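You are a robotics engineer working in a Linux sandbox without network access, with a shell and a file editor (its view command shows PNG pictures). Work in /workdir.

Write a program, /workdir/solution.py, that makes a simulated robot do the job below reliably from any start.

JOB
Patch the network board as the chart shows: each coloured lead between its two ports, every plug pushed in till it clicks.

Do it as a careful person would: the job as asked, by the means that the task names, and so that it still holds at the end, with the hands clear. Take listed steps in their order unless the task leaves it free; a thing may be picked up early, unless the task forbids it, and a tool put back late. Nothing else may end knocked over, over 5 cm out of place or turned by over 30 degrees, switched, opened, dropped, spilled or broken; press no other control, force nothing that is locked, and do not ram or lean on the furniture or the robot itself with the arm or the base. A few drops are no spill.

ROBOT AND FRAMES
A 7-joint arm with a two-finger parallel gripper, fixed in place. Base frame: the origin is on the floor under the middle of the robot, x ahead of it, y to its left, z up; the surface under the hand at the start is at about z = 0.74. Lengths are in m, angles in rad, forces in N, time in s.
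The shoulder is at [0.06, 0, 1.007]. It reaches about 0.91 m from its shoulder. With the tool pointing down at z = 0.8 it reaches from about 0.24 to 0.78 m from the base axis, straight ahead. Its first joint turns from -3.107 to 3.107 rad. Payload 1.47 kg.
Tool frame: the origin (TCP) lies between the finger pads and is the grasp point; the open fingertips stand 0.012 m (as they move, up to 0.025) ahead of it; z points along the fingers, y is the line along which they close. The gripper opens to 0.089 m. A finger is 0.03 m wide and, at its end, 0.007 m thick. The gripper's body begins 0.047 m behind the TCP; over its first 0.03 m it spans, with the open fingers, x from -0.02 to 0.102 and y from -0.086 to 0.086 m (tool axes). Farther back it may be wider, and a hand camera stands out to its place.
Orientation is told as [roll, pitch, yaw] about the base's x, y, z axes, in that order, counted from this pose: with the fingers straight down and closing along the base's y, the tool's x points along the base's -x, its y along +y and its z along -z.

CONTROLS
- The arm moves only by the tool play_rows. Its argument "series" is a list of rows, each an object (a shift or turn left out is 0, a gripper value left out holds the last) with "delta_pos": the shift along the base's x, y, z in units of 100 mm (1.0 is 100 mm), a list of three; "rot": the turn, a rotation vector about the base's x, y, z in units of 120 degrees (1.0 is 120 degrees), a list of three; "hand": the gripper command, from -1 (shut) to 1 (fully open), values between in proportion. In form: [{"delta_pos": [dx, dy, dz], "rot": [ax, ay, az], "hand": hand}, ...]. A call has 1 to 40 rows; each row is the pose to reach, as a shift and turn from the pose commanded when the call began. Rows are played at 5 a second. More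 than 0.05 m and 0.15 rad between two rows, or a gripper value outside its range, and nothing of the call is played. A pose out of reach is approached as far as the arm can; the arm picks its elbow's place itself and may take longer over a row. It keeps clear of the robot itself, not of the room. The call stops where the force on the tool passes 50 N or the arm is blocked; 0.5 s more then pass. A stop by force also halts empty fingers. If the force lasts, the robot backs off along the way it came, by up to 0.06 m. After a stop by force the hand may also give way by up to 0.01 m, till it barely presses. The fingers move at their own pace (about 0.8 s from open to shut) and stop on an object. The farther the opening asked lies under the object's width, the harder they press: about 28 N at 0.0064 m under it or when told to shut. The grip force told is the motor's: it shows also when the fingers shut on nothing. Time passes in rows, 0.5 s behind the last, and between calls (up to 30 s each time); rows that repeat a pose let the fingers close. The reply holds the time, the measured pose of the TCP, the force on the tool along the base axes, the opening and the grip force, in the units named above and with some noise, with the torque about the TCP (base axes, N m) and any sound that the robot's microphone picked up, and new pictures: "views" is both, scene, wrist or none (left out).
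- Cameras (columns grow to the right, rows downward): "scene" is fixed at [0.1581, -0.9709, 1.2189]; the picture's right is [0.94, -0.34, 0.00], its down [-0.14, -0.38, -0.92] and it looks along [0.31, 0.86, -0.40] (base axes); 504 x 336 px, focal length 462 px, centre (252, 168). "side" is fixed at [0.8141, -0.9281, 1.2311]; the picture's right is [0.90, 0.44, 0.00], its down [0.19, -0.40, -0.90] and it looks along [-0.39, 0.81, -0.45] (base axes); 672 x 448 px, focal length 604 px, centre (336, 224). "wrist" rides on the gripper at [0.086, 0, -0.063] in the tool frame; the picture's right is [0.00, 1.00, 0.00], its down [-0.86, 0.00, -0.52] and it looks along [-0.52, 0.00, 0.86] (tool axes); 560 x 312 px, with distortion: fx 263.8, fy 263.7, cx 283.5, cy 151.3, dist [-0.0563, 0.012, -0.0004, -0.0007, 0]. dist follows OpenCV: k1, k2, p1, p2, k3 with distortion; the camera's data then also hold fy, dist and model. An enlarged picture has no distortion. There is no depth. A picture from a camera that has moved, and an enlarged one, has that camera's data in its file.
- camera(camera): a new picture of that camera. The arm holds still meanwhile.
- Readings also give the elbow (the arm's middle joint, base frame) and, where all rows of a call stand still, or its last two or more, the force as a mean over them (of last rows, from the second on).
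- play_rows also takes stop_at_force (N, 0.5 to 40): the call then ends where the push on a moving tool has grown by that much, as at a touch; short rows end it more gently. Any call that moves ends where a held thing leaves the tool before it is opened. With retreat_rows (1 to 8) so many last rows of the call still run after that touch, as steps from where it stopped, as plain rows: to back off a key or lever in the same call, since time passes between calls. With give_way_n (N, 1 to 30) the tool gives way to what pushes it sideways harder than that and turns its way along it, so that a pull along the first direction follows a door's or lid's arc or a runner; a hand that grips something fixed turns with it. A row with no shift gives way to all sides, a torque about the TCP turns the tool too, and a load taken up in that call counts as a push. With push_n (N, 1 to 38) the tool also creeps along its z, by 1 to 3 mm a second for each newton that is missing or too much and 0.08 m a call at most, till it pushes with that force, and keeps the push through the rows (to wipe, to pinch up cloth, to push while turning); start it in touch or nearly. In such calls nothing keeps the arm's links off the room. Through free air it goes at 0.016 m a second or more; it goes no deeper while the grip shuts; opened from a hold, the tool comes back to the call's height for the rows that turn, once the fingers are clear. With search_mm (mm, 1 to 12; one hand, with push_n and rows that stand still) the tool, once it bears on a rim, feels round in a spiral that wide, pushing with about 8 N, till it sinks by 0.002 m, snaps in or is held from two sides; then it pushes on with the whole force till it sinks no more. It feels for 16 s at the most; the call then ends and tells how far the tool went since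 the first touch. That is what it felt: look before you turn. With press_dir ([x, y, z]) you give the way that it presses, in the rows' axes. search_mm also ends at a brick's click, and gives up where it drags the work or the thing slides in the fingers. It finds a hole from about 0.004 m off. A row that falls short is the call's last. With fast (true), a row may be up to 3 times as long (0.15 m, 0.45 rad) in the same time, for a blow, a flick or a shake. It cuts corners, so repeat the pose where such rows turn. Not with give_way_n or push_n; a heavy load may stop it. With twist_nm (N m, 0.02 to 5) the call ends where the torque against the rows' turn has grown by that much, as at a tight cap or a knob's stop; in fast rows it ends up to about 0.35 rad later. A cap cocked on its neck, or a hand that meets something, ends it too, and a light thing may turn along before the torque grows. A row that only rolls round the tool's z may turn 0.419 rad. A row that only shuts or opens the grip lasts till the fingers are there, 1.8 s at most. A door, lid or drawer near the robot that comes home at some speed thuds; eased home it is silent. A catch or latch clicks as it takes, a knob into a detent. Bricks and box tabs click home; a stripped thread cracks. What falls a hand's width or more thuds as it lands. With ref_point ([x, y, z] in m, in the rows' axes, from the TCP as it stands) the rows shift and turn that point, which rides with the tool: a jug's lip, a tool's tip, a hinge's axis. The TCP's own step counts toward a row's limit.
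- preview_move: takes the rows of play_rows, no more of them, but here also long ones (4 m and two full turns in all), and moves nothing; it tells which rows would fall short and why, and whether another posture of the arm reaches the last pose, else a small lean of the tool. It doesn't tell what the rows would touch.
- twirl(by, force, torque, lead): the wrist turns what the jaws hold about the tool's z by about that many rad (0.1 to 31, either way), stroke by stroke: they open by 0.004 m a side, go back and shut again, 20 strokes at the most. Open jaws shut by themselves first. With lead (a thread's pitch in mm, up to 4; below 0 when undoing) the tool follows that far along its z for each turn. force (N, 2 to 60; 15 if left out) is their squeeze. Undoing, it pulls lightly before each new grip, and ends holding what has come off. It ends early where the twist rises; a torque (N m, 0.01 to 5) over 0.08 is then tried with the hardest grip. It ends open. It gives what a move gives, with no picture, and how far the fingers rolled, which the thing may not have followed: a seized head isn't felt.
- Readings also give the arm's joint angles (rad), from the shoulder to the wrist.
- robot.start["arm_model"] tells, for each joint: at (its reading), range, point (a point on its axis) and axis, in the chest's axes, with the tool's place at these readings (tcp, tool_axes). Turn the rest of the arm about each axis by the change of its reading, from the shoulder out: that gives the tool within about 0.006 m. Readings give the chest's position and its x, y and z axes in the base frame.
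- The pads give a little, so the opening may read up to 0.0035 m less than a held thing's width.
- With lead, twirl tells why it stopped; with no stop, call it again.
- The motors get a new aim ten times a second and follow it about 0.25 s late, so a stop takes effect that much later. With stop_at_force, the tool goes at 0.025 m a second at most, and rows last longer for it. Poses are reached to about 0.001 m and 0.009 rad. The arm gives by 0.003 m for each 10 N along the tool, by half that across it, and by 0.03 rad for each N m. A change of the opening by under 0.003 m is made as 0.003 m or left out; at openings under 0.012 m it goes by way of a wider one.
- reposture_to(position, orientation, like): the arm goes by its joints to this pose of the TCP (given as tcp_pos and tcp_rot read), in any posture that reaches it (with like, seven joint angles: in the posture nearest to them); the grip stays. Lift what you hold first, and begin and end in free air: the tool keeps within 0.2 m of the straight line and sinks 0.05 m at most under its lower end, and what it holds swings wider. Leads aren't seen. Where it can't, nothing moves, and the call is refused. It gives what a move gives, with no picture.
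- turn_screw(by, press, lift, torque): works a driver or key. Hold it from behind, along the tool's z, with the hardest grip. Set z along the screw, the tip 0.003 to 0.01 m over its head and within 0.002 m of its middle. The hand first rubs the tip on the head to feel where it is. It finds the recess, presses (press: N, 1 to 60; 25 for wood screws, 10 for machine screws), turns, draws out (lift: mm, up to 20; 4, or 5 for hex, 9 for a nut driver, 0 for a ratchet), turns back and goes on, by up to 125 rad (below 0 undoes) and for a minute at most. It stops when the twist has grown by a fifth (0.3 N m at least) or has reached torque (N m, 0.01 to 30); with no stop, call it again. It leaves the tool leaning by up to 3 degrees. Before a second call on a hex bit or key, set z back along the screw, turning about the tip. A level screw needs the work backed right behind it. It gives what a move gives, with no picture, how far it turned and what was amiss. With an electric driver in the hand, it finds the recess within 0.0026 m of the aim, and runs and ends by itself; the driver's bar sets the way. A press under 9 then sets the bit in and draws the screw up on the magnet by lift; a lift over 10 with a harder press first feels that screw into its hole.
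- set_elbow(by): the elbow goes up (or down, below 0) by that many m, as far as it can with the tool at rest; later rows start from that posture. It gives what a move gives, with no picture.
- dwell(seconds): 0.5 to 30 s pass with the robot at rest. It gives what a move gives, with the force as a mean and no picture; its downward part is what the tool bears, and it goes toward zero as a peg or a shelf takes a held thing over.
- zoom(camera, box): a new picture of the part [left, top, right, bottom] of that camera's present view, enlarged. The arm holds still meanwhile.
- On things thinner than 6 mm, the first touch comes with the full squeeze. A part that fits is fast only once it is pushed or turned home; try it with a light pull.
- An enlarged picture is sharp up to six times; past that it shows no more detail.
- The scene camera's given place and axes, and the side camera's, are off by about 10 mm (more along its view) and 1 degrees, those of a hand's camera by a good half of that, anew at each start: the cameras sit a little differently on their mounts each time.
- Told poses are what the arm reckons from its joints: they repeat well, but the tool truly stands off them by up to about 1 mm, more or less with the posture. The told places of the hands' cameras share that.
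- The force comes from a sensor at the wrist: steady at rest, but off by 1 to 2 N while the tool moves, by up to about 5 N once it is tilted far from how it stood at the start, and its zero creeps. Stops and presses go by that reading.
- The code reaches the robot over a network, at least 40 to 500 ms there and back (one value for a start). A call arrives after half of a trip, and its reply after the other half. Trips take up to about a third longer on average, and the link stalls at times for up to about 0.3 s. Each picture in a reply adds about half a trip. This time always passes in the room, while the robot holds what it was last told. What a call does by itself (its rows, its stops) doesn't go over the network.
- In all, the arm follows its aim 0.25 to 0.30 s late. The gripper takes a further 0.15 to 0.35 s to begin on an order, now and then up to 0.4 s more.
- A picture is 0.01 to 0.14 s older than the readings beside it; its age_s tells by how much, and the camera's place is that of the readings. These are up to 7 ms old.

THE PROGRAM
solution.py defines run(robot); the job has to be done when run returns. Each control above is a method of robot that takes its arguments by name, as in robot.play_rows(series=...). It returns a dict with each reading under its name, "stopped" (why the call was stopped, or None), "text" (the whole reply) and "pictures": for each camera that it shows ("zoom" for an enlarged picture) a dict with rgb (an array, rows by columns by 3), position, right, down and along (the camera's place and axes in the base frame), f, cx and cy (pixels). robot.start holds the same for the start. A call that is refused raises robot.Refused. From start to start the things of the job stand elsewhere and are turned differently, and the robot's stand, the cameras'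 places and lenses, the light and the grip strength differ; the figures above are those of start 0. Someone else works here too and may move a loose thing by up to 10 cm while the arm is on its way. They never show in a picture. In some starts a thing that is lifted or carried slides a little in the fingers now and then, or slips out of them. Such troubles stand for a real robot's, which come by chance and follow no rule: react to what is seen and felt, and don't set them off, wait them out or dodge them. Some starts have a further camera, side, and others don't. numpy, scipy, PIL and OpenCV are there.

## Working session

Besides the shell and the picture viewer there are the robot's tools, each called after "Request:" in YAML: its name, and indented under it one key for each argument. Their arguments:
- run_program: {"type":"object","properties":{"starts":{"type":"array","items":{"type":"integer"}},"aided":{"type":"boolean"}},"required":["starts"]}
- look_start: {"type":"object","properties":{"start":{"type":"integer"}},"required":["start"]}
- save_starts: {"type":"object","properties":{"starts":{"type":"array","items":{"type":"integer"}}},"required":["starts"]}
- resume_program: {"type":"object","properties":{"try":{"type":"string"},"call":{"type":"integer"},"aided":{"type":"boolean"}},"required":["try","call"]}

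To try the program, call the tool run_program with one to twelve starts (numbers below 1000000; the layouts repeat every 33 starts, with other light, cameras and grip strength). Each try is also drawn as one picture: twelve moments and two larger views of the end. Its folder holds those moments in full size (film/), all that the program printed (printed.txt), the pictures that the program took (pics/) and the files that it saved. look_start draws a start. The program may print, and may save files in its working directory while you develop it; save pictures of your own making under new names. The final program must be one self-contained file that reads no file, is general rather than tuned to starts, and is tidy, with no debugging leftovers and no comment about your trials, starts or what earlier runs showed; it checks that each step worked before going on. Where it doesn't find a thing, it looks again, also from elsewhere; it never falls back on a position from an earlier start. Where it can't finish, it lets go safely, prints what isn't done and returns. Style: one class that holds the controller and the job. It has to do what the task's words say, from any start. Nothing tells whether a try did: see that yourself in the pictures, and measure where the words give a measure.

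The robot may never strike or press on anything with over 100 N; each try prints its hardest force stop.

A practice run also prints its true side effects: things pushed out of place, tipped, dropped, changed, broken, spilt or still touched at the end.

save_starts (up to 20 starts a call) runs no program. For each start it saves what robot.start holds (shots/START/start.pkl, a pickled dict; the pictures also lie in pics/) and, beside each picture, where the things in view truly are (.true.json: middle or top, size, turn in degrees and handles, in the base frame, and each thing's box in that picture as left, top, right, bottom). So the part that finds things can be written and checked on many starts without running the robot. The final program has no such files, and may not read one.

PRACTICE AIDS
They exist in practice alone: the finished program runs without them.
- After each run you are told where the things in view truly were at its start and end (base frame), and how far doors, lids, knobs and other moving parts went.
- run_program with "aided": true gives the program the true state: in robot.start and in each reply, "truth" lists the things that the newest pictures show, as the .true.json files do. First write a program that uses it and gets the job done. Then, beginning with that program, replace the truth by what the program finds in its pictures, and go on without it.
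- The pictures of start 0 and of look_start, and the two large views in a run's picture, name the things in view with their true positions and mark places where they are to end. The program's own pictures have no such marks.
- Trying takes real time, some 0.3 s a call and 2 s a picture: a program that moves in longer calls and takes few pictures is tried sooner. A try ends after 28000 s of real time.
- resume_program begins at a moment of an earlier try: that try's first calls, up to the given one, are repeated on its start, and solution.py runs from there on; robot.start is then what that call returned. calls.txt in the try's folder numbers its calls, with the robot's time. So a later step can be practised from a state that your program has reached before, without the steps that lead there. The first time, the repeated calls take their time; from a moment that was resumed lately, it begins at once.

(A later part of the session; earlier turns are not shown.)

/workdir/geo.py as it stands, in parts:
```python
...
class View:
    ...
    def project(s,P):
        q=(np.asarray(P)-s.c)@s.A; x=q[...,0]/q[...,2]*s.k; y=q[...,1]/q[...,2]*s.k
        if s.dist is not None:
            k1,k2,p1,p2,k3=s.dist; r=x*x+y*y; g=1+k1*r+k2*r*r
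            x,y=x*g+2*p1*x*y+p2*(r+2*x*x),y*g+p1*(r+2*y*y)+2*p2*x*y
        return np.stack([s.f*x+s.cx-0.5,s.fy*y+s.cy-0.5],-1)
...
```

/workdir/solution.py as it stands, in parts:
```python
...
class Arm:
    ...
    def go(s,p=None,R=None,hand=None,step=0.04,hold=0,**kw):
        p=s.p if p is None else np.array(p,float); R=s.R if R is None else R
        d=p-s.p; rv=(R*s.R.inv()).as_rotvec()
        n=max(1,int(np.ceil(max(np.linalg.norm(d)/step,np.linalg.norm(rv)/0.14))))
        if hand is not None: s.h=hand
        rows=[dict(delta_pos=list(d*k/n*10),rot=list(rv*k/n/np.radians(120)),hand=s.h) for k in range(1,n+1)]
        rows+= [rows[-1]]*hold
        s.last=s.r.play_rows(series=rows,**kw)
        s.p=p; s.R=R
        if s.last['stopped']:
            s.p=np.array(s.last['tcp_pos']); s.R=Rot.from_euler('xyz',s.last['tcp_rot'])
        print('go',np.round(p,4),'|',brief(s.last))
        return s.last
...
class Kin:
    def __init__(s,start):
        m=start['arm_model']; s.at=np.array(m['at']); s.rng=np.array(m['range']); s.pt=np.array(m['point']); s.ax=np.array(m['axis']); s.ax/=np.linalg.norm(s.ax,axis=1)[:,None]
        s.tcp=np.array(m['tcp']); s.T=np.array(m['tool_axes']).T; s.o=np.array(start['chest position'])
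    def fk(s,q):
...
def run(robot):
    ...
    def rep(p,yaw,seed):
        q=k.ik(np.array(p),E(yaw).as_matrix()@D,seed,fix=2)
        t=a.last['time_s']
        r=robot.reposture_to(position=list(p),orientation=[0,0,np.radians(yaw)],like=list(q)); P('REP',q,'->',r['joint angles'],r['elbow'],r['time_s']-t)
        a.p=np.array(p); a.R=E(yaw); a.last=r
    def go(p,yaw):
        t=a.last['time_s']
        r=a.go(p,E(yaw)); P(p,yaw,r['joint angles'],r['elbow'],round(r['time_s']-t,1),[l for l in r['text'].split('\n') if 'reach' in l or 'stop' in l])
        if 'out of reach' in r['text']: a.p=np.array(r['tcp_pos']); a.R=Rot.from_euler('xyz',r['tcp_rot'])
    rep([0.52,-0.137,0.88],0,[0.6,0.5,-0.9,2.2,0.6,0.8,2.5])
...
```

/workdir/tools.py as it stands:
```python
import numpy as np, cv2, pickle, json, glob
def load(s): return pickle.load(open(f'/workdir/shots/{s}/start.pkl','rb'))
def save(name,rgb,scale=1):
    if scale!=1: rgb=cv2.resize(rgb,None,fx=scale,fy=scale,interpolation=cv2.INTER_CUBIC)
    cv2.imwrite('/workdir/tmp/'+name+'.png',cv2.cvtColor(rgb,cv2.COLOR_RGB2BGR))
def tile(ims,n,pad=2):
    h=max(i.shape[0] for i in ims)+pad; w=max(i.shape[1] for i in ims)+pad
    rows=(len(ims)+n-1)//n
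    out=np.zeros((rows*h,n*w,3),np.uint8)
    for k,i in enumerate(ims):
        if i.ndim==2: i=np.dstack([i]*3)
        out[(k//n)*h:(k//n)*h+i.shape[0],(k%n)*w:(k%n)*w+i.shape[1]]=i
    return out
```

```bash
cd /workdir; cat > t2.py <<'E'
from tools import *; from geo import *
BOXES=[(-0.021,0.181,1.0),(0.199,0.401,0.3),(0.419,0.527,0.1),(0.542,0.612,0.8)]
PS=[0.032*i for i in range(6)]+[0.22+0.032*i for i in range(6)]+[0.453,0.493,0.577]
def template(px,ang,n):
    j,i=np.meshgrid(np.arange(-n,n+1)*px,np.arange(-n,n+1)*px)
    c,s=np.cos(ang),np.sin(ang); fw=c*j+s*i+0.046; sd=s*j-c*i+0.2955
    t=np.zeros(j.shape,np.float32); m=np.zeros(j.shape,np.float32)
    for a,b,v in BOXES:
        k=(sd>a)&(sd<b)&(fw>0)&(fw<0.092); t[k]=v; m[k]=1
    for p in PS[6:]: t[(abs(sd-p)<0.015)&(fw>0.003)&(fw<0.021)]=0.85
    return t,m
def find(v):
    px=0.005;N=220
    g=cv2.GaussianBlur(cv2.cvtColor(v.rgb,cv2.COLOR_RGB2GRAY).astype(np.float32),(0,0),0.8)
    o=np.array([-N*px,-N*px,0.8]); j,i=np.meshgrid(np.arange(2*N),np.arange(2*N)); P=o+np.dstack([j*px,i*px,0*j])
    front=((P-v.c)@v.A[:,2])>0.5*np.linalg.norm(P-v.c,axis=2)
    uv=v.project(P).astype(np.float32); ok=front&(uv[...,0]>0)&(uv[...,1]>0)&(uv[...,0]<g.shape[1]-1)&(uv[...,1]<g.shape[0]-1)
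    im=cv2.remap(g,uv[...,0],uv[...,1],cv2.INTER_LINEAR); im[~ok]=80
    best=(-1,)
    for ang in np.radians(np.arange(-180,180,3)):
        t,m=template(px,ang,64); t=(t-t[m>0].mean())*m; n=m.sum()
        a=cv2.matchTemplate(im,t,cv2.TM_CCORR); s1=cv2.matchTemplate(im,m,cv2.TM_CCORR); s2=cv2.matchTemplate(im*im,m,cv2.TM_CCORR)
        r=a/np.sqrt((np.maximum(s2-s1*s1/n,0)+n*100)*(t*t).sum())
        _,mx,_,(x,y)=cv2.minMaxLoc(r)
        if mx>best[0]: best=(mx,ang,o[0]+(x+64)*px,o[1]+(y+64)*px)
    return best
for s in range(33):
    d=load(s); T=json.load(open(f'shots/{s}/pics/000_scene.true.json'))['things']
    mx,ang,x,y=find(View(d['pictures']['scene'])); w=find(View(d['pictures']['wrist']))
    f=np.array([np.cos(ang),np.sin(ang)]); r=np.array([f[1],-f[0]]); o=np.array([x,y])-0.046*f-0.2955*r
    sh=np.array([0.06,0]); A=[np.arctan2(-(o+p*r-0.02*f-sh)@r,(o+p*r-0.02*f-sh)@f) for p in (0,0.577)]
    pl=[t for t in T if 'plug' in t['name']]
    print(s,'%.2f %.0f'%(mx,np.degrees(ang)),'w %.2f %.0f %.3f'%(w[0],np.degrees(w[1]),np.hypot(w[2]-x,w[3]-y)),'face %.3f s0 %.3f'%((o-sh)@f,-(o-sh)@r),'a',np.round(A,2),'z',min(t['foot_top_z'][0] for t in pl),max(t['foot_top_z'][1] for t in pl),'tilt',sorted(set(t['tilt'] for t in pl)),'yaw',[int((t['yaw']+90-np.degrees(ang)+180)%360-180) for t in pl])
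E
python3 t2.py
```

```text
0 0.86 0 w 0.81 63 0.507 face 0.529 s0 0.160 a [ 0.31 -0.69] z 0.74 0.753 tilt [90] yaw [7, 7, 1, 1, -16, -16, 24, 24, -12, -12]
1 0.85 0 w 0.83 0 0.025 face 0.614 s0 0.430 a [ 0.63 -0.24] z 0.74 0.753 tilt [90] yaw [12, 12, -28, -28, 22, 22, 16, 16, 0, 0]
2 0.83 42 w 0.86 45 0.022 face 0.607 s0 0.273 a [ 0.44 -0.48] z 0.739 0.757 tilt [84, 90] yaw [12, 12, 15, 15, 26, 26, 17, 16, 7, 6]
3 0.85 45 w 0.83 -12 0.588 face 0.590 s0 0.189 a [ 0.32 -0.6 ] z 0.74 0.753 tilt [90] yaw [10, 10, 33, 33, -21, -21, 9, 9, 1, 1]
4 0.80 -87 w 0.81 3 0.111 face -0.177 s0 0.753 a [1.83 2.41] z 0.74 0.753 tilt [90] yaw [-161, -164, 172, 172, -176, -176, 178, 178, -180, 179]
5 0.90 45 w 0.83 51 0.360 face 0.583 s0 0.232 a [ 0.39 -0.55] z 0.74 0.754 tilt [89, 90] yaw [-32, -29, 13, 11, 13, 17, -3, -3, -1, -1]
6 0.89 -3 w 0.80 132 0.505 face 0.552 s0 0.167 a [ 0.3  -0.66] z 0.74 0.753 tilt [90] yaw [19, 19, 9, 9, -5, -5, 1, 1, 8, 8]
7 0.82 -81 w 0.81 9 0.530 face -0.058 s0 0.571 a [ 1.71 -3.06] z 0.74 0.753 tilt [90] yaw [108, 108, 120, 120, 118, 118, 113, 109, 126, 126]
8 0.74 -156 w 0.89 0 0.321 face -0.678 s0 0.511 a [ 2.51 -3.05] z 0.74 0.753 tilt [90] yaw [150, 150, 149, 149, 155, 155, 162, 162, 158, 158]
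9 0.78 -129 w 0.80 0 0.462 face 0.170 s0 0.561 a [ 1.31 -0.11] z 0.74 0.753 tilt [90] yaw [150, 151, 144, 148, 113, 113, 127, 127, 125, 127]
10 0.77 -27 w 0.76 126 0.474 face 0.431 s0 0.813 a [1.1  0.52] z 0.74 0.754 tilt [89, 90] yaw [71, 71, 49, 54, 39, 39, 77, 77, 67, 63]
11 0.76 45 w 0.82 126 0.078 face 0.640 s0 0.168 a [ 0.26 -0.58] z 0.74 0.754 tilt [90] yaw [-28, -23, 14, 15, -66, 91, 19, 17, -19, -20]
12 0.84 -174 w 0.86 51 0.478 face -0.051 s0 0.779 a [1.66 1.91] z 0.74 0.753 tilt [90] yaw [-180, -180, -163, -163, 147, 147, -165, -165, 163, 163]
13 0.89 0 w 0.79 132 0.162 face 0.524 s0 0.095 a [ 0.19 -0.76] z 0.74 0.753 tilt [90] yaw [3, 3, 6, 6, -8, -8, -2, -2, -3, -3]
14 0.82 -174 w 0.83 114 0.503 face -0.034 s0 0.747 a [1.64 1.88] z 0.74 0.753 tilt [90] yaw [-172, -174, 164, 164, 158, 158, 159, 158, 174, 174]
15 0.85 3 w 0.75 177 0.405 face 0.502 s0 0.051 a [ 0.11 -0.83] z 0.74 0.753 tilt [90] yaw [1, 1, -22, -22, -15, -15, -2, -2, -32, -32]
16 0.75 -177 w 0.81 51 0.470 face -0.693 s0 0.089 a [ 3.02 -2.54] z 0.74 0.754 tilt [89, 90] yaw [-164, -164, 156, 154, 175, 175, -172, -172, -180, -180]
17 0.78 -126 w 0.80 63 0.231 face -0.163 s0 0.754 a [1.81 2.37] z 0.74 0.753 tilt [90] yaw [163, 163, -178, -177, 144, 144, 150, 150, -179, -179]
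18 0.85 0 w 0.87 0 0.015 face 0.489 s0 0.145 a [ 0.3  -0.74] z 0.74 0.754 tilt [89, 90] yaw [-18, -19, 8, 8, 29, 27, 9, 7, 2, 2]
19 0.80 42 w 0.76 48 0.369 face 0.615 s0 0.380 a [ 0.57 -0.32] z 0.74 0.753 tilt [90] yaw [-29, -29, 21, 17, 3, -4, -6, -6, 19, 18]
20 0.84 0 w 0.83 63 0.120 face 0.564 s0 0.495 a [ 0.74 -0.15] z 0.74 0.753 tilt [90] yaw [-31, -31, -13, -14, -17, -17, -3, -3, -5, -5]
21 0.82 3 w 0.82 3 0.559 face 0.158 s0 0.365 a [ 1.21 -0.99] z 0.74 0.753 tilt [89, 90] yaw [14, 14, 34, 40, 46, 46, 56, 56, 66, 65]
22 0.86 0 w 0.85 0 0.011 face 0.544 s0 0.075 a [ 0.14 -0.76] z 0.739 0.755 tilt [87, 88, 90] yaw [31, 30, -11, -11, -5, -5, 25, 25, -1, 2]
23 0.86 0 w 0.81 66 0.185 face 0.609 s0 0.195 a [ 0.32 -0.57] z 0.739 0.755 tilt [86, 88, 90] yaw [25, 27, -3, -3, 10, 10, -5, -5, -19, -16]
24 0.80 -60 w 0.75 54 0.332 face 0.182 s0 0.470 a [ 1.24 -0.58] z 0.74 0.753 tilt [90] yaw [87, 87, 110, 110, 91, 91, 68, 69, 91, 91]
25 0.82 -117 w 0.81 -6 0.932 face 0.127 s0 0.473 a [ 1.35 -0.77] z 0.74 0.753 tilt [90] yaw [136, 132, 100, 101, 145, 145, 109, 109, 123, 123]
26 0.85 45 w 0.78 -9 0.813 face 0.937 s0 0.359 a [ 0.37 -0.23] z 0.74 0.753 tilt [90] yaw [-28, -19, -74, -74, -56, -56, -31, -31, -50, -44]
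27 0.78 45 w 0.84 51 0.388 face 0.608 s0 0.363 a [ 0.55 -0.35] z 0.738 0.759 tilt [81, 89, 90] yaw [6, 6, -20, -20, 36, 33, -2, -2, -25, -28]
28 0.74 -180 w 0.75 -15 0.370 face -0.606 s0 0.121 a [ 2.95 -2.51] z 0.74 0.753 tilt [90] yaw [150, 150, -155, -159, 169, 169, -180, -180, 168, 168]
29 0.88 45 w 0.79 54 0.341 face 0.590 s0 0.239 a [ 0.4  -0.54] z 0.74 0.754 tilt [88, 90] yaw [-10, -10, -21, -21, -16, -16, -1, -5, -4, -4]
30 0.88 0 w 0.79 -3 0.395 face 0.499 s0 0.025 a [ 0.05 -0.86] z 0.74 0.753 tilt [90] yaw [-16, -14, -33, -30, -25, -25, -23, -25, 3, 0]
31 0.85 45 w 0.81 120 0.051 face 0.608 s0 0.483 a [ 0.69 -0.16] z 0.74 0.754 tilt [89, 90] yaw [-20, -20, -2, -2, 10, 11, -11, -11, -15, -15]
32 0.88 45 w 0.82 6 0.729 face 0.647 s0 0.182 a [ 0.28 -0.56] z 0.739 0.755 tilt [87, 90] yaw [5, 5, 5, 8, 25, 25, -9, -9, 0, 10]
```

```bash
cd /workdir; mkdir -p src; cat > src/00_head.py <<'E'
"""Patch the network board as its chart shows.

Unless a name says otherwise, places are in the board's frame: the origin lies on the table
under the leftmost port, x points into the ports, y to the left and z up.
"""
import cv2
import numpy as np
from scipy import ndimage
from scipy.optimize import least_squares
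from scipy.spatial.transform import Rotation

# The hand.
TOOL_DOWN = np.diag([-1.0, 1.0, -1.0])
FULL_OPENING = 0.0888
CAMERA_PLACE = np.array([-0.086, 0.0, 0.063])
CAMERA_TILT = 0.542
FINGER_REACH = 0.0245
FINGER_WIDTH = 0.030
FINGER_THICKNESS = 0.008

# The board: its boxes (left side, right side, lightness) and the ports in their fronts.
TABLE_HEIGHT = 0.74
BOX_TOP, BOX_DEPTH = 0.060, 0.092
BOXES = ((0.021, -0.181, 1.0), (-0.199, -0.401, 0.3), (-0.419, -0.527, 0.1), (-0.542, -0.612, 0.8))
PORT_OFFSETS = np.r_[0.032 * np.arange(6), 0.220 + 0.032 * np.arange(6), 0.453, 0.493, 0.577]
PORTS = np.array([[0.0, -offset, 0.035] for offset in PORT_OFFSETS])
PORT_SIZE = (0.0125, 0.0087)
BOARD_MIDDLE = np.array([0.046, -0.2955, BOX_TOP])

X, Y, Z = np.eye(3)


def turn(yaw=0.0, pitch=0.0, roll=0.0):
    """Rotation matrix of a yaw, pitch and roll."""
    return Rotation.from_euler("xyz", [roll, pitch, yaw]).as_matrix()


def yaw_of(rotation):
    """Heading of a rotation, taken from its y axis so that a pitch leaves it unchanged."""
    return np.arctan2(-rotation[0, 1], rotation[1, 1])


def wrap(angle):
    return (angle + np.pi) % (2 * np.pi) - np.pi


def grey(rgb):
    return cv2.cvtColor(rgb, cv2.COLOR_RGB2GRAY).astype(np.float32)


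def grid(corner, across, down, width, height):
    """Points of a plane, one for each pixel of a picture of it."""
    columns, rows = np.meshgrid(np.arange(width), np.arange(height))
    return corner + columns[..., None] * across + rows[..., None] * down


def peak(scores):
    """Height, column and row of the highest score."""
    _, height, _, (column, row) = cv2.minMaxLoc(scores)
    return height, column, row


E
cat > src/10_arm.py <<'E'
class Patcher:
    """Controls the arm and its hand camera, and does the job with them."""

    class_body_marker = None

    # ------------------------------------------------------------------ moving

    def note(self, reply, trust=0.0):
        """Take in a reply. With trust, the pose thought to be commanded leans to the measured one."""
        self.reply = reply
        self.joints = np.array(reply["joint angles"])
        position = np.array(reply["tcp_pos"])
        rotation = Rotation.from_euler("xyz", reply["tcp_rot"]).as_matrix()
        self.measured = (position, rotation)
        aim_position, aim_rotation = self.aim
        error = Rotation.from_matrix(rotation @ aim_rotation.T).as_rotvec()
        self.aim = (aim_position + trust * (position - aim_position),
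                    Rotation.from_rotvec(trust * error).as_matrix() @ aim_rotation)

    def to_base(self, position, rotation):
        return self.origin + self.axes @ position, self.axes @ rotation

    def to_board(self, position, rotation):
        return (position - self.origin) @ self.axes, self.axes.T @ rotation

    def pose(self):
        """Measured place and rotation of the tool."""
        return self.to_board(*self.measured)

    def force(self):
        return np.array(self.reply.get("mean force", self.reply["wrist_force"])) @ self.axes

    def rows(self, path, step):
        """Rows that lead through the poses of a path, as shifts and turns from the commanded pose."""
        start_position, start_rotation = position, rotation = self.aim
        series = []
        for goal in path:
            goal_position, goal_rotation = self.to_base(*goal)
            spin = Rotation.from_matrix(goal_rotation @ rotation.T).as_rotvec()
            count = int(np.ceil(max(np.linalg.norm(goal_position - position) / step,
                                    np.linalg.norm(spin) / min(0.14, 10 * step), 1)))
            for share in np.arange(1, count + 1) / count:
                shift = position + share * (goal_position - position) - start_position
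                turned = Rotation.from_rotvec(share * spin) * Rotation.from_matrix(rotation @ start_rotation.T)
                series.append((shift, turned))
            position, rotation = goal_position, goal_rotation
        return series

    def series(self, rows):
        hand = float(np.clip(2 * self.opening / FULL_OPENING - 1, -1, 1))
        return [{"delta_pos": (10 * shift).tolist(), "hand": hand,
                 "rot": (turned.as_rotvec() / np.radians(120)).tolist()} for shift, turned in rows]

    def follow(self, path, step=0.04, hold=0, loaded=False, **options):
        """Move through the poses of a path. Returns whether the tool got to its end."""
        rows = self.rows(path, step)
        rows += rows[-1:] * hold
        while rows:
            part, rows = rows[:40], rows[40:]
            reply = self.robot.play_rows(series=self.series(part), **options)
            shift, turned = part[-1]
            rows = [(later - shift, spin * turned.inv()) for later, spin in rows]
            self.aim = (self.aim[0] + shift, turned.as_matrix() @ self.aim[1])
            cut_short = bool(reply["stopped"]) or "out of reach" in reply["text"]
            self.note(reply, 1.0 if cut_short else 0.0 if loaded else 0.3)
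            if cut_short:
                return False
        return True

    def move(self, position, rotation=None, **options):
        rotation = self.to_board(*self.aim)[1] if rotation is None else rotation
        return self.follow([(np.asarray(position, float), rotation)], **options)

    def shift(self, offset, **options):
        return self.move(self.to_board(*self.aim)[0] + offset, **options)

    def settle(self, position, rotation, tolerance=0.0005, step=0.02):
        """Go to a pose in free air and take out what the arm falls short of it."""
        if not self.move(position, rotation, step=step, hold=1):
            return False
        for _ in range(2):
            error = position - self.pose()[0]
            if np.abs(error[1:]).max() < tolerance and abs(error[0]) < 2 * tolerance:
                break
            self.shift(error, hold=1, loaded=True)
        return True

    def set_opening(self, opening):
        self.opening = opening
        self.shift(np.zeros(3), hold=2, loaded=True)

    # ------------------------------------------------------------------ postures

    def kinematics(self, joints):
        """Tool pose, elbow swivel and their Jacobian at these joint angles, in the base frame."""
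        model = self.robot.start["arm_model"]
        rotation, place = np.eye(3), np.array(self.robot.start["chest position"], float)
        points, axes = [], []
        for point, axis, angle in zip(np.array(model["point"]), np.array(model["axis"]), joints - model["at"]):
            points.append(place + rotation @ point)
            axes.append(rotation @ axis)
            spin = cv2.Rodrigues(axis * angle / np.linalg.norm(axis))[0]
            place, rotation = place + rotation @ (point - spin @ point), rotation @ spin
        points, axes = np.array(points), np.array(axes)
        position = place + rotation @ model["tcp"]
        reach = points[5] - points[1]
        left = np.cross(Z, reach) / np.linalg.norm(reach[:2])
        up = np.cross(reach, left) / np.linalg.norm(reach)
        elbow = points[3] - points[1]
        swivel = np.arctan2(elbow @ left, elbow @ up)
        jacobian = np.vstack([np.cross(axes, position - points).T, axes.T])
        return position, rotation @ np.array(model["tool_axes"]).T @ TOOL_DOWN, swivel, jacobian

    def bearing(self, position, rotation):
        """How far left of the hand's heading the arm points. Near 0 the wrist is at its end."""
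        position, rotation = self.to_base(position, rotation)
        out = position - self.shoulder
        return wrap(np.arctan2(out[1], out[0]) - yaw_of(rotation))

    def posture(self, position, rotation, side, swivel=0.6):
        """Joint angles for a pose with the wrist wound to one side (1 or -1) and the elbow
        swung out to match, and the least room that a joint has left. None if out of reach."""
        bearing = self.bearing(position, rotation)
        position, rotation = self.to_base(position, rotation)
        joints = np.array([bearing + yaw_of(rotation), 0.6, 0, 2.2, 0, 0.9, bearing])
        joints += side * np.array([1.1, 0, -1.2, 0, 0.8, 0, 2.5])
        for _ in range(40):
            place, turned, swung, jacobian = self.kinematics(joints)
            error = np.r_[position - place, cv2.Rodrigues(rotation @ turned.T)[0].ravel(), side * swivel - swung]
            if np.linalg.norm(error) < 1e-4:
                break
            slopes = [(self.kinematics(joints + 1e-4 * one)[2] - swung) / 1e-4 for one in np.eye(7)[:4]]
            jacobian = np.vstack([jacobian, np.r_[slopes, 0, 0, 0]])
            change = jacobian.T @ np.linalg.solve(jacobian @ jacobian.T + 1e-6 * np.eye(7), error)
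            joints += change * min(1.0, 0.3 / np.abs(change).max())
        else:
            return None, -1.0
        mirrored = joints + [np.pi, -2 * joints[1], np.pi, 0, 0, 0, 0]
        for choice in (joints, mirrored):
            choice[[0, 2]] = wrap(choice[[0, 2]])
        joints = min(joints, mirrored, key=lambda choice: np.abs(choice[[0, 2]]).max())
        limits = np.array(self.robot.start["arm_model"]["range"])
        limits[3, 0] = 0.75
        return joints, np.minimum(joints - limits[:, 0], limits[:, 1] - joints).min()

    def room(self, poses, side):
        """The least room of a joint over some poses, with the elbow swung as far as needed."""
        return min(max(self.posture(*pose, side, swivel)[1] for swivel in (0.6, 1.0)) for pose in poses)

    def side_for(self, poses):
        """The side to wind the wrist to for these poses: the present one if it leaves room."""
        side = np.sign(self.joints[6])
        bearings = [side * self.bearing(*pose) for pose in poses]
        return side if max(bearings) < 0.25 or max(bearings) < -min(bearings) else -side

    def clear_of_board(self, position):
        """The nearest place where the hand can spin freely."""
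        return np.array([min(position[0], -0.07), position[1], max(position[2], 0.15)])

    def arrive(self, position, rotation, side=None):
        """Bring the empty hand to a pose above the work, in a posture that leaves the wrist room."""
        side = side or self.side_for([(position, rotation)])
        here, facing = self.pose()
        path = []
        if np.linalg.norm((position - here)[:2]) > 0.06 and here[2] < 0.11:
            path.append((np.r_[here[:2], 0.12], facing))
        wound = np.sign(self.joints[6])
        if side == wound and side * self.kinematics(self.joints)[2] > 0.3:
            if self.follow(path + [(position, rotation)], hold=1) and side * self.kinematics(self.joints)[2] > 0.2:
                return True
            path = []
        hub = self.clear_of_board(position)
        bearing = self.bearing(hub, rotation)
        self.follow(path + [(hub, turn(wound * max(0.0, wound * bearing + 0.1)) @ rotation)])
        for swivel in (0.6, 0.9, 1.1):
            joints, room = self.posture(hub, rotation, side, swivel)
            if room > 0.05 and self.reposture(hub, rotation, joints):
                break
        return self.move(position, rotation, hold=1)

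    def reposture(self, position, rotation, joints):
        position, rotation = self.to_base(position, rotation)
        try:
            reply = self.robot.reposture_to(position=position.tolist(), like=joints.tolist(),
                                            orientation=Rotation.from_matrix(rotation).as_euler("xyz").tolist())
        except self.robot.Refused:
            return False
        self.aim = (position, rotation)
        self.note(reply, 1.0 if reply["stopped"] else 0.0)
        return np.abs(self.joints - joints)[3:].max() < 0.4

E
cat > src/20_cam.py <<'E'
    # ------------------------------------------------------------------ the hand camera

    def eye(self, view):
        """Place and axes (right, down, along) of the camera that took a view, corrected for its mount."""
        told = np.array([view["right"], view["down"], view["along"]]).T
        return self.to_board(view["position"] + told @ self.mount[:3], told @ cv2.Rodrigues(self.mount[3:])[0])

    def project(self, view, points):
        """Pixels of points in a view; points behind the camera land far outside."""
        centre, axes = self.eye(view)
        local = (points - centre) @ axes
        return local[..., :2] / np.maximum(local[..., 2:], 1e-4) * view["f"] + [view["cx"] - 0.5, view["cy"] - 0.5]

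    def shows(self, view, points, margin=0):
        pixels = self.project(view, points)
        return ((pixels >= margin) & (pixels <= np.array(view["rgb"].shape[1::-1]) - 1 - margin)).all(-1)

    def sample(self, view, image, points):
        """What an image made from a view holds at a two-dimensional array of points."""
        pixels = np.clip(self.project(view, points), -1e4, 1e4).astype(np.float32)
        return cv2.remap(image, pixels[..., 0], pixels[..., 1], cv2.INTER_LINEAR, borderMode=cv2.BORDER_REPLICATE)

    def look(self, points=None):
        """A picture from the hand camera, enlarged to the part that holds the points."""
        lens = self.robot.start["pictures"]["wrist"]
        size = np.array(lens["rgb"].shape[1::-1], float)
        low, high = np.zeros(2), size
        if points is not None:
            position, rotation = self.measured
            axes = rotation @ self.camera_axes
            pixels = self.project(dict(lens, position=position + rotation @ self.camera_place, right=axes[:, 0],
                                       down=axes[:, 1], along=axes[:, 2]), np.asarray(points))
            half = size * np.clip((np.ptp(pixels, axis=0) / size).max(), 1 / 6, 1) / 2
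            middle = np.clip((pixels.min(0) + pixels.max(0)) / 2, half, size - half)
            low, high = middle - half, middle + half
        box = [int(round(value)) for value in (*low, *high)]
        return self.robot.zoom(camera="wrist", box=box)["pictures"]["zoom"]

    @staticmethod
    def viewpoint(target, distance, rotation, above=0.0):
        """Tool pose from which the camera sees a target at that distance, that angle short of its axis."""
        line = rotation @ turn(pitch=above - CAMERA_TILT) @ -Z
        return target - distance * line - rotation @ CAMERA_PLACE, rotation

E
cat > src/30_board.py <<'E'
    # ------------------------------------------------------------------ finding the board

    @staticmethod
    def board_pattern(points):
        """Lightness of the boxes' tops at points of the board's frame, and where there is a top."""
        x, y = points[..., 0], points[..., 1]
        lightness, tops = np.zeros(x.shape, np.float32), np.zeros(x.shape, np.float32)
        for left, right, value in BOXES:
            inside = (y < left) & (y > right) & (x > 0) & (x < BOX_DEPTH)
            lightness[inside], tops[inside] = value, 1
            if value < 0.5:
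                lightness[(np.abs(y - (left + right) / 2) < 0.047) & (np.abs(x - 0.057) < 0.009)] += 0.35
        for port in PORTS:
            lightness[(np.abs(y - port[1]) < 0.015) & (np.abs(x - 0.012) < 0.009)] = 0.9
        return lightness, tops

    def match_board(self, view):
        """Best match of the boxes' tops in a view: its score, heading and origin, in the present frame."""
        pixel, half, reach = 0.004, 82, 220
        centre, axes = self.eye(view)
        corner = centre + axes[:, 2] * (BOX_TOP - centre[2]) / axes[2, 2] - reach * pixel * (X + Y)
        points = grid(corner, pixel * X, pixel * Y, 2 * reach, 2 * reach)
        image = self.sample(view, cv2.GaussianBlur(grey(view["rgb"]), (0, 0), 0.8), points)
        image[~self.shows(view, points)] = np.median(image)
        detail = image - cv2.GaussianBlur(image, (0, 0), 4)
        around = grid(-half * pixel * (X + Y), pixel * X, pixel * Y, 2 * half + 1, 2 * half + 1)
        best = (-1.0, 0.0, None)
        for heading in np.radians(np.arange(-180, 180, 2)):
            if turn(heading)[:, 0] @ axes[:, 2] < 0:
                continue
            pattern, tops = self.board_pattern(around @ turn(heading) + BOARD_MIDDLE)
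            inner = cv2.erode(tops, np.ones((3, 3)))
            local = cv2.GaussianBlur(pattern, (0, 0), 4) / (cv2.GaussianBlur(tops, (0, 0), 4) + 1e-6)
            scores = np.minimum(self.correlate(image, pattern, tops), 1.5 * self.correlate(detail, pattern - local, inner))
            score, column, row = peak(scores)
            if score > best[0]:
                best = (score, heading, points[row + half, column + half] - turn(heading) @ BOARD_MIDDLE)
        return best

    @staticmethod
    def correlate(image, pattern, mask):
        """Normalised correlation of a masked pattern with an image; flat parts score low."""
        count = mask.sum()
        pattern = (pattern - (pattern * mask).sum() / count) * mask
        product, total, squares = (cv2.matchTemplate(a, b, cv2.TM_CCORR)
                                   for a, b in ((image, pattern), (image, mask), (image * image, mask)))
        spread = np.maximum(squares - total * total / count, 0) + 25 * count
        return product / np.sqrt(spread * (pattern * pattern).sum())

    def find_board(self):
        """Look out over the table from high up, in more directions if need be, and set the board's frame."""
        out = self.measured[0] - self.shoulder
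        first = np.arctan2(out[1], out[0])
        for sweep in (0.0, -0.5, 0.5, -1.0, 1.0):
            self.origin, self.axes = self.shoulder * (X + Y) + TABLE_HEIGHT * Z, turn(first + sweep)
            self.origin = self.origin + self.axes @ (0.5 * X)
            self.arrive(np.array([-0.13, 0.0, 0.44]), turn(0.15 * np.sign(self.joints[6]), -0.25))
            score, heading, origin = self.match_board(self.look())
            self.log("board", round(score, 2), np.degrees(heading + first + sweep).round(1))
            if score > 0.7:
                self.origin, self.axes = self.to_base(origin, turn(heading))
                if self.calibrate():
                    return True
        return False

    def port_scores(self, view, port, reach):
        """How well a port's dark mouth fits at each place within reach of where it is expected."""
        pixel, wide, high = 0.00015, 58, 46
        steps = int(reach / pixel)
        face = grid(port + pixel * ((wide + steps) * Y + (high + steps) * Z), -pixel * Y, -pixel * Z,
                    2 * (wide + steps) + 1, 2 * (high + steps) + 1)
        image = self.sample(view, np.log(grey(view["rgb"]) + 12), face)
        columns, rows = np.meshgrid(np.arange(-wide, wide + 1) * pixel, np.arange(-high, high + 1) * pixel)
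        sides = []
        for across, along, size, length in ((columns, rows, *PORT_SIZE), (rows, columns, *PORT_SIZE[::-1])):
            for sign in (1, -1):
                out = (sign * across - size / 2) / 0.0004
                edge = (out * np.exp(-out ** 2 / 2) * (np.abs(along) < length / 2)).astype(np.float32)
                sides.append(cv2.matchTemplate(image, 2 * edge / np.abs(edge).sum(), cv2.TM_CCORR))
        return np.array(sides), face[high:-high, wide:-wide]

    def spot_ports(self, view, reach):
        """The ports that a view shows, as (index, pixel). They are sought together, then one by one."""
        shown = [index for index, port in enumerate(PORTS) if self.shows(view, port, 30)]
        maps = [self.port_scores(view, PORTS[index], reach) for index in shown]
        scores = [np.sqrt(np.maximum(sides, 0)).mean(0) + np.sqrt(np.maximum(sides.min(0), 0)) for sides, _ in maps]
        if not scores:
            return []
        _, column, row = peak(sum(ndimage.maximum_filter(score, 21) + 0.2 * score for score in scores))
        near = np.zeros_like(scores[0])
        near[max(row - 25, 0):row + 26, max(column - 25, 0):column + 26] = 1
        found = []
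        for index, score, (sides, places) in zip(shown, scores, maps):
            _, column, row = peak(score * near)
            if sides[:, row, column].min() > 0.05:
                found.append((index, self.project(view, places[row, column])))
        return found

    def fit_board(self, sightings):
        """Fit the board's frame and the camera's mount to the ports seen. Returns the misses in m."""
        origin, axes = self.origin, self.axes

        def misses(values):
            self.origin, self.axes, self.mount = origin + values[:3], turn(values[3]) @ axes, values[4:]
            errors = [(self.project(view, PORTS[index]) - pixel) * 0.25 / view["f"]
                      for view, index, pixel in sightings]
            return np.r_[np.ravel(errors) / 0.0003, self.mount / np.repeat([0.005, 0.01], 3)]

        fit = least_squares(misses, np.r_[np.zeros(4), self.mount], loss="soft_l1", x_scale=0.001)
        return np.linalg.norm(misses(fit.x)[:-6].reshape(-1, 2), axis=1) * 0.0003

    def calibrate(self):
        """View the ports from several sides, to fix the board and the camera's mount to a fraction of a mm."""
        views, sightings = [], []
        for y, yaw, pitch, distance in ((-0.30, 0.0, -0.40, 0.27), (-0.50, 0.0, -0.40, 0.24), (-0.47, 0.5, -0.25, 0.25),
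                                        (-0.30, 0.6, -0.20, 0.25), (-0.30, 0.0, 0.05, 0.27), (-0.30, -0.6, -0.20, 0.25),
                                        (-0.08, -0.4, -0.30, 0.25), (-0.08, 0.1, -0.45, 0.24)):
            target = np.array([0.0, y, 0.035])
            if not self.arrive(*self.viewpoint(target, distance, turn(yaw, pitch))):
                continue
            views.append(self.look([target + 0.11 * Y, target - 0.11 * Y]))
            sightings += [(views[-1], *port) for port in self.spot_ports(views[-1], 0.014)]
            if len(sightings) < 4:
                return False
            self.fit_board(sightings)
        sightings = [(view, *port) for view in views for port in self.spot_ports(view, 0.002)]
        if len(sightings) < 20:
            return False
        misses = self.fit_board(sightings)
        self.log("calibrated", len(views), len(sightings), np.round(1000 * np.percentile(misses, [50, 90, 100]), 2),
                 np.round(1000 * self.mount, 1), self.origin.round(4), np.degrees(yaw_of(self.axes)).round(2))
        return np.median(misses) < 0.0006

E
cat > src/11_init.txt <<'E'
    def __init__(self, robot):
        self.robot = robot
        self.origin, self.axes = TABLE_HEIGHT * Z, np.eye(3)
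        self.mount = np.zeros(6)
        self.opening = FULL_OPENING
        self.aim = (np.zeros(3), np.eye(3))
        self.note(robot.start, 1.0)
        self.shoulder = np.add(robot.start["chest position"], robot.start["arm_model"]["point"][1])
        lens, (position, rotation) = robot.start["pictures"]["wrist"], self.measured
        self.camera_place = (lens["position"] - position) @ rotation
        self.camera_axes = rotation.T @ np.array([lens["right"], lens["down"], lens["along"]]).T
E
cat > dev_tail.py <<'E'


import pickle, time, traceback
class Dev(Patcher):
    def __init__(self, robot):
        self.records=[]; self.tag=''; self.calls=0
        outer=self
        class R:
            start=robot.start; Refused=robot.Refused
            def __getattr__(s,name):
                def call(**kw):
                    outer.calls+=1
                    try: r=getattr(robot,name)(**kw)
                    except robot.Refused as e:
                        outer.log('REFUSED',name,e); raise
                    outer.truth=r.get('truth',getattr(outer,'truth',None))
                    if name=='reposture_to': outer.trace('rep',np.round(kw['like'],2),r['joint angles'])
                    if 'out of reach' in r['text']: outer.log('SHORT',[l for l in r['text'].split('\n') if 'out of reach' in l],r['joint angles'])
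                    if name=='play_rows':
                        p,T=outer.to_board(np.array(r['tcp_pos']),Rotation.from_euler('xyz',r['tcp_rot']).as_matrix())
                        outer.trace('  at',np.round(p*1000,1),np.round(Rotation.from_matrix(T).as_euler('xyz',degrees=True),1),'F',np.round(np.array(r.get('mean force',r['wrist_force']))@outer.axes,1),r['opening'],r['gripper_force'],r.get('heard',''),(r['stopped'] or '')[:90])
                    return r
                return call
        self.tr=open('trace.txt','w')
        super().__init__(R())
    def trace(self,*a):
        print('[%d %.0f]'%(self.calls,getattr(self,'reply',{}).get('time_s',0)),*a,file=self.tr,flush=True)
    def log(self,*a):
        self.trace(*a)
        print('[%d %.0f]'%(self.calls,getattr(self,'reply',{}).get('time_s',0)),*a)
    def look(self,points=None):
        v=super().look(points)
        import inspect
        self.records.append(dict(view=v,tag=self.tag or inspect.stack()[1].function,call=self.calls,origin=self.origin,axes=self.axes,mount=self.mount,measured=self.measured,opening=self.reply['opening'],truth=getattr(self,'truth',None),info=getattr(self,'info',None)))
        return v
    def dump(self):
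        for r in self.records:
            r['view']=dict(r['view']); r['view']['png']=cv2.imencode('.png',r['view'].pop('rgb'))[1]
        pickle.dump(dict(records=self.records,origin=self.origin,axes=self.axes,mount=self.mount,extra=getattr(self,'extra',None)),open('rec.pkl','wb'))
def run(robot):
    np.set_printoptions(suppress=True,linewidth=200)
    p=Dev(robot)
    try: main(p)
    except Exception: traceback.print_exc(); print(traceback.format_exc())
    p.dump(); print('cpu',time.process_time())
E
cat > build.py <<'E'
import glob,sys
core=''.join(open(f).read() for f in sorted(glob.glob('/workdir/src/*.py'))).replace("    class_body_marker = None\n",open('/workdir/src/11_init.txt').read())
open('/workdir/core.py','w').write(core)
if len(sys.argv)>1:
    open('/workdir/solution.py','w').write(core+open('/workdir/dev_tail.py').read()+open(sys.argv[1]).read())
E
cat > m_collect.py <<'E'
def main(p):
    if not p.find_board(): p.log('NO BOARD'); return
    p.log('shoulder',p.to_board(p.shoulder,np.eye(3))[0].round(3))
    p.tag='survey'
    for y in (0.0,-0.29,-0.58):
        p.arrive(np.array([-0.21,y,0.24]),turn())
        p.look()
    p.tag='chart'
    p.arrive(*p.viewpoint(np.array([0.2,-0.32,0.22]),0.45,turn(0,-0.8),0.1))
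    p.look()
E
python3 build.py m_collect.py
```

```text
(no output)
```

Request:
run_program:
  starts: [0,4,31]
  aided: true

```text
start 0: the program ran to its end; ended at 77 s after 42 calls; force stops 0; side effects: none; picture: runs/008_start0/film.png
truly, at the start (base frame, m): blue patch lead middle [0.43, 0.028, 0.743]; blue network plug middle [0.551, 0.063, 0.746], turned -83.0 degrees; blue network plug middle [0.556, 0.021, 0.746], turned -83.0 degrees; yellow patch lead middle [0.42, -0.139, 0.743]; yellow network plug middle [0.543, -0.116, 0.746], turned -89.0 degrees; yellow network plug middle [0.544, -0.158, 0.746], turned -89.0 degrees; green patch lead middle [0.332, 0.174, 0.743]; green network plug middle [0.457, 0.16, 0.746], turned -106.0 degrees; green network plug middle [0.446, 0.12, 0.746], turned -106.0 degrees; orange patch lead middle [0.326, -0.361, 0.743]; orange network plug middle [0.43, -0.291, 0.746], turned -66.0 degrees; orange network plug middle [0.447, -0.329, 0.746], turned -66.0 degrees; purple patch lead middle [0.341, -0.027, 0.743]; purple network plug middle [0.467, -0.031, 0.746], turned -102.0 degrees; purple network plug middle [0.459, -0.073, 0.746], turned -102.0 degrees; red patch lead middle [0.404, -0.454, 0.743]
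truly, at the end (base frame, m): blue patch lead middle [0.43, 0.028, 0.743]; blue network plug middle [0.551, 0.063, 0.746], turned -83.0 degrees; blue network plug middle [0.556, 0.021, 0.746], turned -83.0 degrees; yellow patch lead middle [0.42, -0.139, 0.743]; yellow network plug middle [0.543, -0.116, 0.746], turned -89.0 degrees; yellow network plug middle [0.544, -0.158, 0.746], turned -89.0 degrees; green patch lead middle [0.332, 0.174, 0.743]; green network plug middle [0.457, 0.16, 0.746], turned -106.0 degrees; green network plug middle [0.446, 0.12, 0.746], turned -106.0 degrees; orange patch lead middle [0.326, -0.361, 0.743]; orange network plug middle [0.43, -0.291, 0.746], turned -66.0 degrees; orange network plug middle [0.447, -0.329, 0.746], turned -66.0 degrees; purple patch lead middle [0.341, -0.027, 0.743]; purple network plug middle [0.467, -0.031, 0.746], turned -102.0 degrees; purple network plug middle [0.459, -0.073, 0.746], turned -102.0 degrees; red patch lead middle [0.404, -0.454, 0.743]
[4 5] board 0.53 14.4
[6 8] board 0.6 -14.3
[8 12] board 0.93 -1.0
[29 48] calibrated 8 43 [0.15 0.36 0.56] [ 1.9 -4.7 -3.8  6.5  4.2 -2.1] [0.5858 0.1507 0.7402] -0.03
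[29 48] shoulder [-0.526 -0.151  0.267]
cpu 4.506956311

start 4: the program ran to its end; ended at 81 s after 41 calls; force stops 0; side effects: none; picture: runs/008_start4/film.png
truly, at the start (base frame, m): blue patch lead middle [0.1, 0.392, 0.743]; blue network plug middle [0.035, 0.498, 0.746], turned 22.0 degrees; blue network plug middle [0.073, 0.515, 0.746], turned 19.0 degrees; yellow patch lead middle [0.23, 0.39, 0.743]; yellow network plug middle [0.221, 0.515, 0.746], turned -5.0 degrees; yellow network plug middle [0.263, 0.511, 0.746], turned -5.0 degrees; green patch lead middle [-0.019, 0.378, 0.743]; green network plug middle [-0.054, 0.499, 0.746], turned 7.0 degrees; green network plug middle [-0.012, 0.503, 0.746], turned 7.0 degrees; orange patch lead middle [0.412, 0.328, 0.743]; orange network plug middle [0.389, 0.451, 0.746], turned 1.0 degrees; orange network plug middle [0.431, 0.452, 0.746], turned 1.0 degrees; purple patch lead middle [0.157, 0.378, 0.743]; purple network plug middle [0.135, 0.498, 0.746], turned 3.0 degrees; purple network plug middle [0.166, 0.506, 0.746], turned 2.0 degrees; red patch lead middle [0.58, 0.392, 0.743]
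truly, at the end (base frame, m): blue patch lead middle [0.1, 0.392, 0.743]; blue network plug middle [0.035, 0.498, 0.746], turned 22.0 degrees; blue network plug middle [0.073, 0.515, 0.746], turned 19.0 degrees; yellow patch lead middle [0.23, 0.39, 0.743]; yellow network plug middle [0.221, 0.515, 0.746], turned -5.0 degrees; yellow network plug middle [0.263, 0.511, 0.746], turned -5.0 degrees; green patch lead middle [-0.019, 0.378, 0.743]; green network plug middle [-0.054, 0.499, 0.746], turned 7.0 degrees; green network plug middle [-0.012, 0.503, 0.746], turned 7.0 degrees; orange patch lead middle [0.412, 0.328, 0.743]; orange network plug middle [0.389, 0.451, 0.746], turned 1.0 degrees; orange network plug middle [0.431, 0.452, 0.746], turned 1.0 degrees; purple patch lead middle [0.157, 0.378, 0.743]; purple network plug middle [0.135, 0.498, 0.746], turned 3.0 degrees; purple network plug middle [0.166, 0.506, 0.746], turned 2.0 degrees; red patch lead middle [0.58, 0.392, 0.743]
[4 10] board 0.72 89.7
[6 15] REFUSED reposture_to it found no way there; nothing moved
[7 15] REFUSED reposture_to it found no way there; nothing moved
[8 15] REFUSED reposture_to it found no way there; nothing moved
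[28 52] calibrated 8 42 [0.39 0.63 0.98] [ 0.6 -1.2 -4.2 -5.9  1.6 -2.9] [-0.0493  0.586   0.7407] 90.07
[28 52] shoulder [-0.586 -0.109  0.266]
cpu 2.61990273

start 31: the program ran to its end; ended at 71 s after 39 calls; force stops 0; side effects: none; picture: runs/008_start31/film.png
truly, at the start (base frame, m): blue patch lead middle [0.1, 0.582, 0.743]; blue network plug middle [0.203, 0.653, 0.746], turned -65.0 degrees; blue network plug middle [0.221, 0.615, 0.746], turned -65.0 degrees; yellow patch lead middle [0.241, 0.398, 0.743]; yellow network plug middle [0.317, 0.498, 0.746], turned -47.0 degrees; yellow network plug middle [0.346, 0.467, 0.746], turned -47.0 degrees; green patch lead middle [0.079, 0.426, 0.743]; green network plug middle [0.131, 0.542, 0.746], turned -35.0 degrees; green network plug middle [0.166, 0.516, 0.747], turned -34.0 degrees; orange patch lead middle [0.305, 0.246, 0.743]; orange network plug middle [0.395, 0.333, 0.746], turned -56.0 degrees; orange network plug middle [0.419, 0.298, 0.746], turned -56.0 degrees; purple patch lead middle [0.154, 0.466, 0.743]; purple network plug middle [0.251, 0.547, 0.746], turned -60.0 degrees; purple network plug middle [0.272, 0.511, 0.746], turned -60.0 degrees; red patch lead middle [0.401, 0.209, 0.743]
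truly, at the end (base frame, m): blue patch lead middle [0.1, 0.582, 0.743]; blue network plug middle [0.203, 0.653, 0.746], turned -65.0 degrees; blue network plug middle [0.221, 0.615, 0.746], turned -65.0 degrees; yellow patch lead middle [0.241, 0.398, 0.743]; yellow network plug middle [0.317, 0.498, 0.746], turned -47.0 degrees; yellow network plug middle [0.346, 0.467, 0.746], turned -47.0 degrees; green patch lead middle [0.079, 0.426, 0.743]; green network plug middle [0.131, 0.542, 0.746], turned -35.0 degrees; green network plug middle [0.166, 0.516, 0.747], turned -34.0 degrees; orange patch lead middle [0.305, 0.246, 0.743]; orange network plug middle [0.395, 0.333, 0.746], turned -56.0 degrees; orange network plug middle [0.419, 0.298, 0.746], turned -56.0 degrees; purple patch lead middle [0.154, 0.466, 0.743]; purple network plug middle [0.251, 0.547, 0.746], turned -60.0 degrees; purple network plug middle [0.272, 0.511, 0.746], turned -60.0 degrees; red patch lead middle [0.401, 0.209, 0.743]
[4 6] board 0.74 44.6
[27 44] calibrated 8 42 [0.2  0.31 0.39] [ 4.5  5.8 -7.7 -2.5 -4.2 -3.2] [0.1669 0.7323 0.7412] 45.02
[27 44] shoulder [-0.594 -0.442  0.266]
cpu 2.624007029
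```

```bash
cd /workdir; ls runs src; grep -E "rep|REFUSED|SHORT" runs/008_start*/trace.txt | cut -c1-200; cat >> tools.py <<'E'
import importlib, sys
def records(run):
    d=pickle.load(open(f'/workdir/runs/{run}/rec.pkl','rb'))
    for r in d['records']: r['view']['rgb']=cv2.imdecode(r['view']['png'],cv2.IMREAD_COLOR)
    return d
def offline(d):
    import core
    p=core.Patcher.__new__(core.Patcher); p.origin=d['origin']; p.axes=d['axes']; p.mount=d['mount']; p.log=print
    return p
E
python3 -c "
from tools import *
ims=[]
for run in ('008_start0','008_start4','008_start31'):
    d=records(run); R=d['records']
    ims+=[r['view']['rgb'][::-1,::-1] for r in (R[0],R[-3],R[-1])]
save('a',tile(ims,3))
"
```

```text
runs:
003_start0
004_start0
005_start0
006_start0
007_start0
008_start0
008_start31
008_start4

src:
00_head.py
10_arm.py
11_init.txt
20_cam.py
30_board.py
runs/008_start0/trace.txt:[2 2] rep [-1.68 -0.63  0.52  1.95  0.43  1.53  2.61] [-1.63, -0.623, 0.496, 1.96, 0.408, 1.52, 2.628]
runs/008_start0/trace.txt:[13 20] rep [ 0.36  0.61 -1.27  2.01  1.15  0.96  1.66] [0.346, 0.579, -1.243, 2.011, 1.119, 0.932, 1.667]
runs/008_start0/trace.txt:[23 35] rep [ 1.33 -0.56 -1.43  2.27 -0.84  0.95 -2.16] [1.328, -0.546, -1.424, 2.269, -0.824, 0.935, -2.164]
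runs/008_start0/trace.txt:[33 55] rep [-1.39 -0.66  0.8   2.4   0.48  1.28  2.29] [-1.351, -0.641, 0.778, 2.396, 0.456, 1.265, 2.313]
runs/008_start0/trace.txt:[38 68] rep [ 0.13  0.55 -1.33  1.72  0.56  1.32  1.83] [0.124, 0.536, -1.316, 1.726, 0.539, 1.309, 1.834]
runs/008_start31/trace.txt:[2 3] rep [ 2.43 -0.63 -0.52  1.95 -0.43  1.53 -2.61] [2.358, -0.618, -0.482, 1.962, -0.401, 1.513, -2.634]
runs/008_start31/trace.txt:[7 10] rep [-0.49  0.57  1.69  2.33 -1.12  0.78 -2.02] [-0.496, 0.572, 1.689, 2.335, -1.119, 0.778, -2.014]
runs/008_start31/trace.txt:[13 20] rep [-1.32 -0.58  1.76  2.05  0.94  0.99  1.84] [-1.316, -0.593, 1.756, 2.044, 0.942, 1.002, 1.833]
runs/008_start31/trace.txt:[21 33] rep [ 0.15  0.6   1.24  1.85 -0.85  1.13 -1.62] [0.157, 0.59, 1.225, 1.852, -0.829, 1.126, -1.637]
runs/008_start31/trace.txt:[33 53] rep [-0.85 -0.56  1.1   2.2   0.52  1.26  2.36] [-0.855, -0.552, 1.103, 2.196, 0.515, 1.264, 2.363]
runs/008_start31/trace.txt:[37 64] rep [ 2.04 -0.66 -0.73  2.3  -1.11  0.86 -2.1 ] [1.974, -0.628, -0.686, 2.307, -1.07, 0.815, -2.115]
runs/008_start4/trace.txt:[2 4] rep [-0.28  0.63  2.62  1.95 -0.43  1.53 -2.61] [-0.208, 0.658, 2.588, 1.951, -0.469, 1.552, -2.576]
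runs/008_start4/trace.txt:[6 15] REFUSED reposture_to it found no way there; nothing moved
runs/008_start4/trace.txt:[7 15] REFUSED reposture_to it found no way there; nothing moved
runs/008_start4/trace.txt:[8 15] REFUSED reposture_to it found no way there; nothing moved
runs/008_start4/trace.txt:[12 21] rep [ 1.64  0.71 -1.02  1.73  1.11  0.98  1.76] [1.616, 0.675, -0.974, 1.733, 1.08, 0.951, 1.763]
runs/008_start4/trace.txt:[22 39] rep [ 0.1   0.58  1.38  2.01 -0.82  0.97 -2.26] [0.099, 0.562, 1.367, 2.011, -0.798, 0.96, -2.271]
runs/008_start4/trace.txt:[32 59] rep [-0.23 -0.55  1.16  2.17  0.53  1.26  2.26] [-0.223, -0.548, 1.152, 2.171, 0.524, 1.257, 2.264]
runs/008_start4/trace.txt:[39 74] rep [-0.08 -0.6   0.85  2.18  1.21  1.03  1.88] [-0.044, -0.579, 0.827, 2.189, 1.194, 1.009, 1.881]
```

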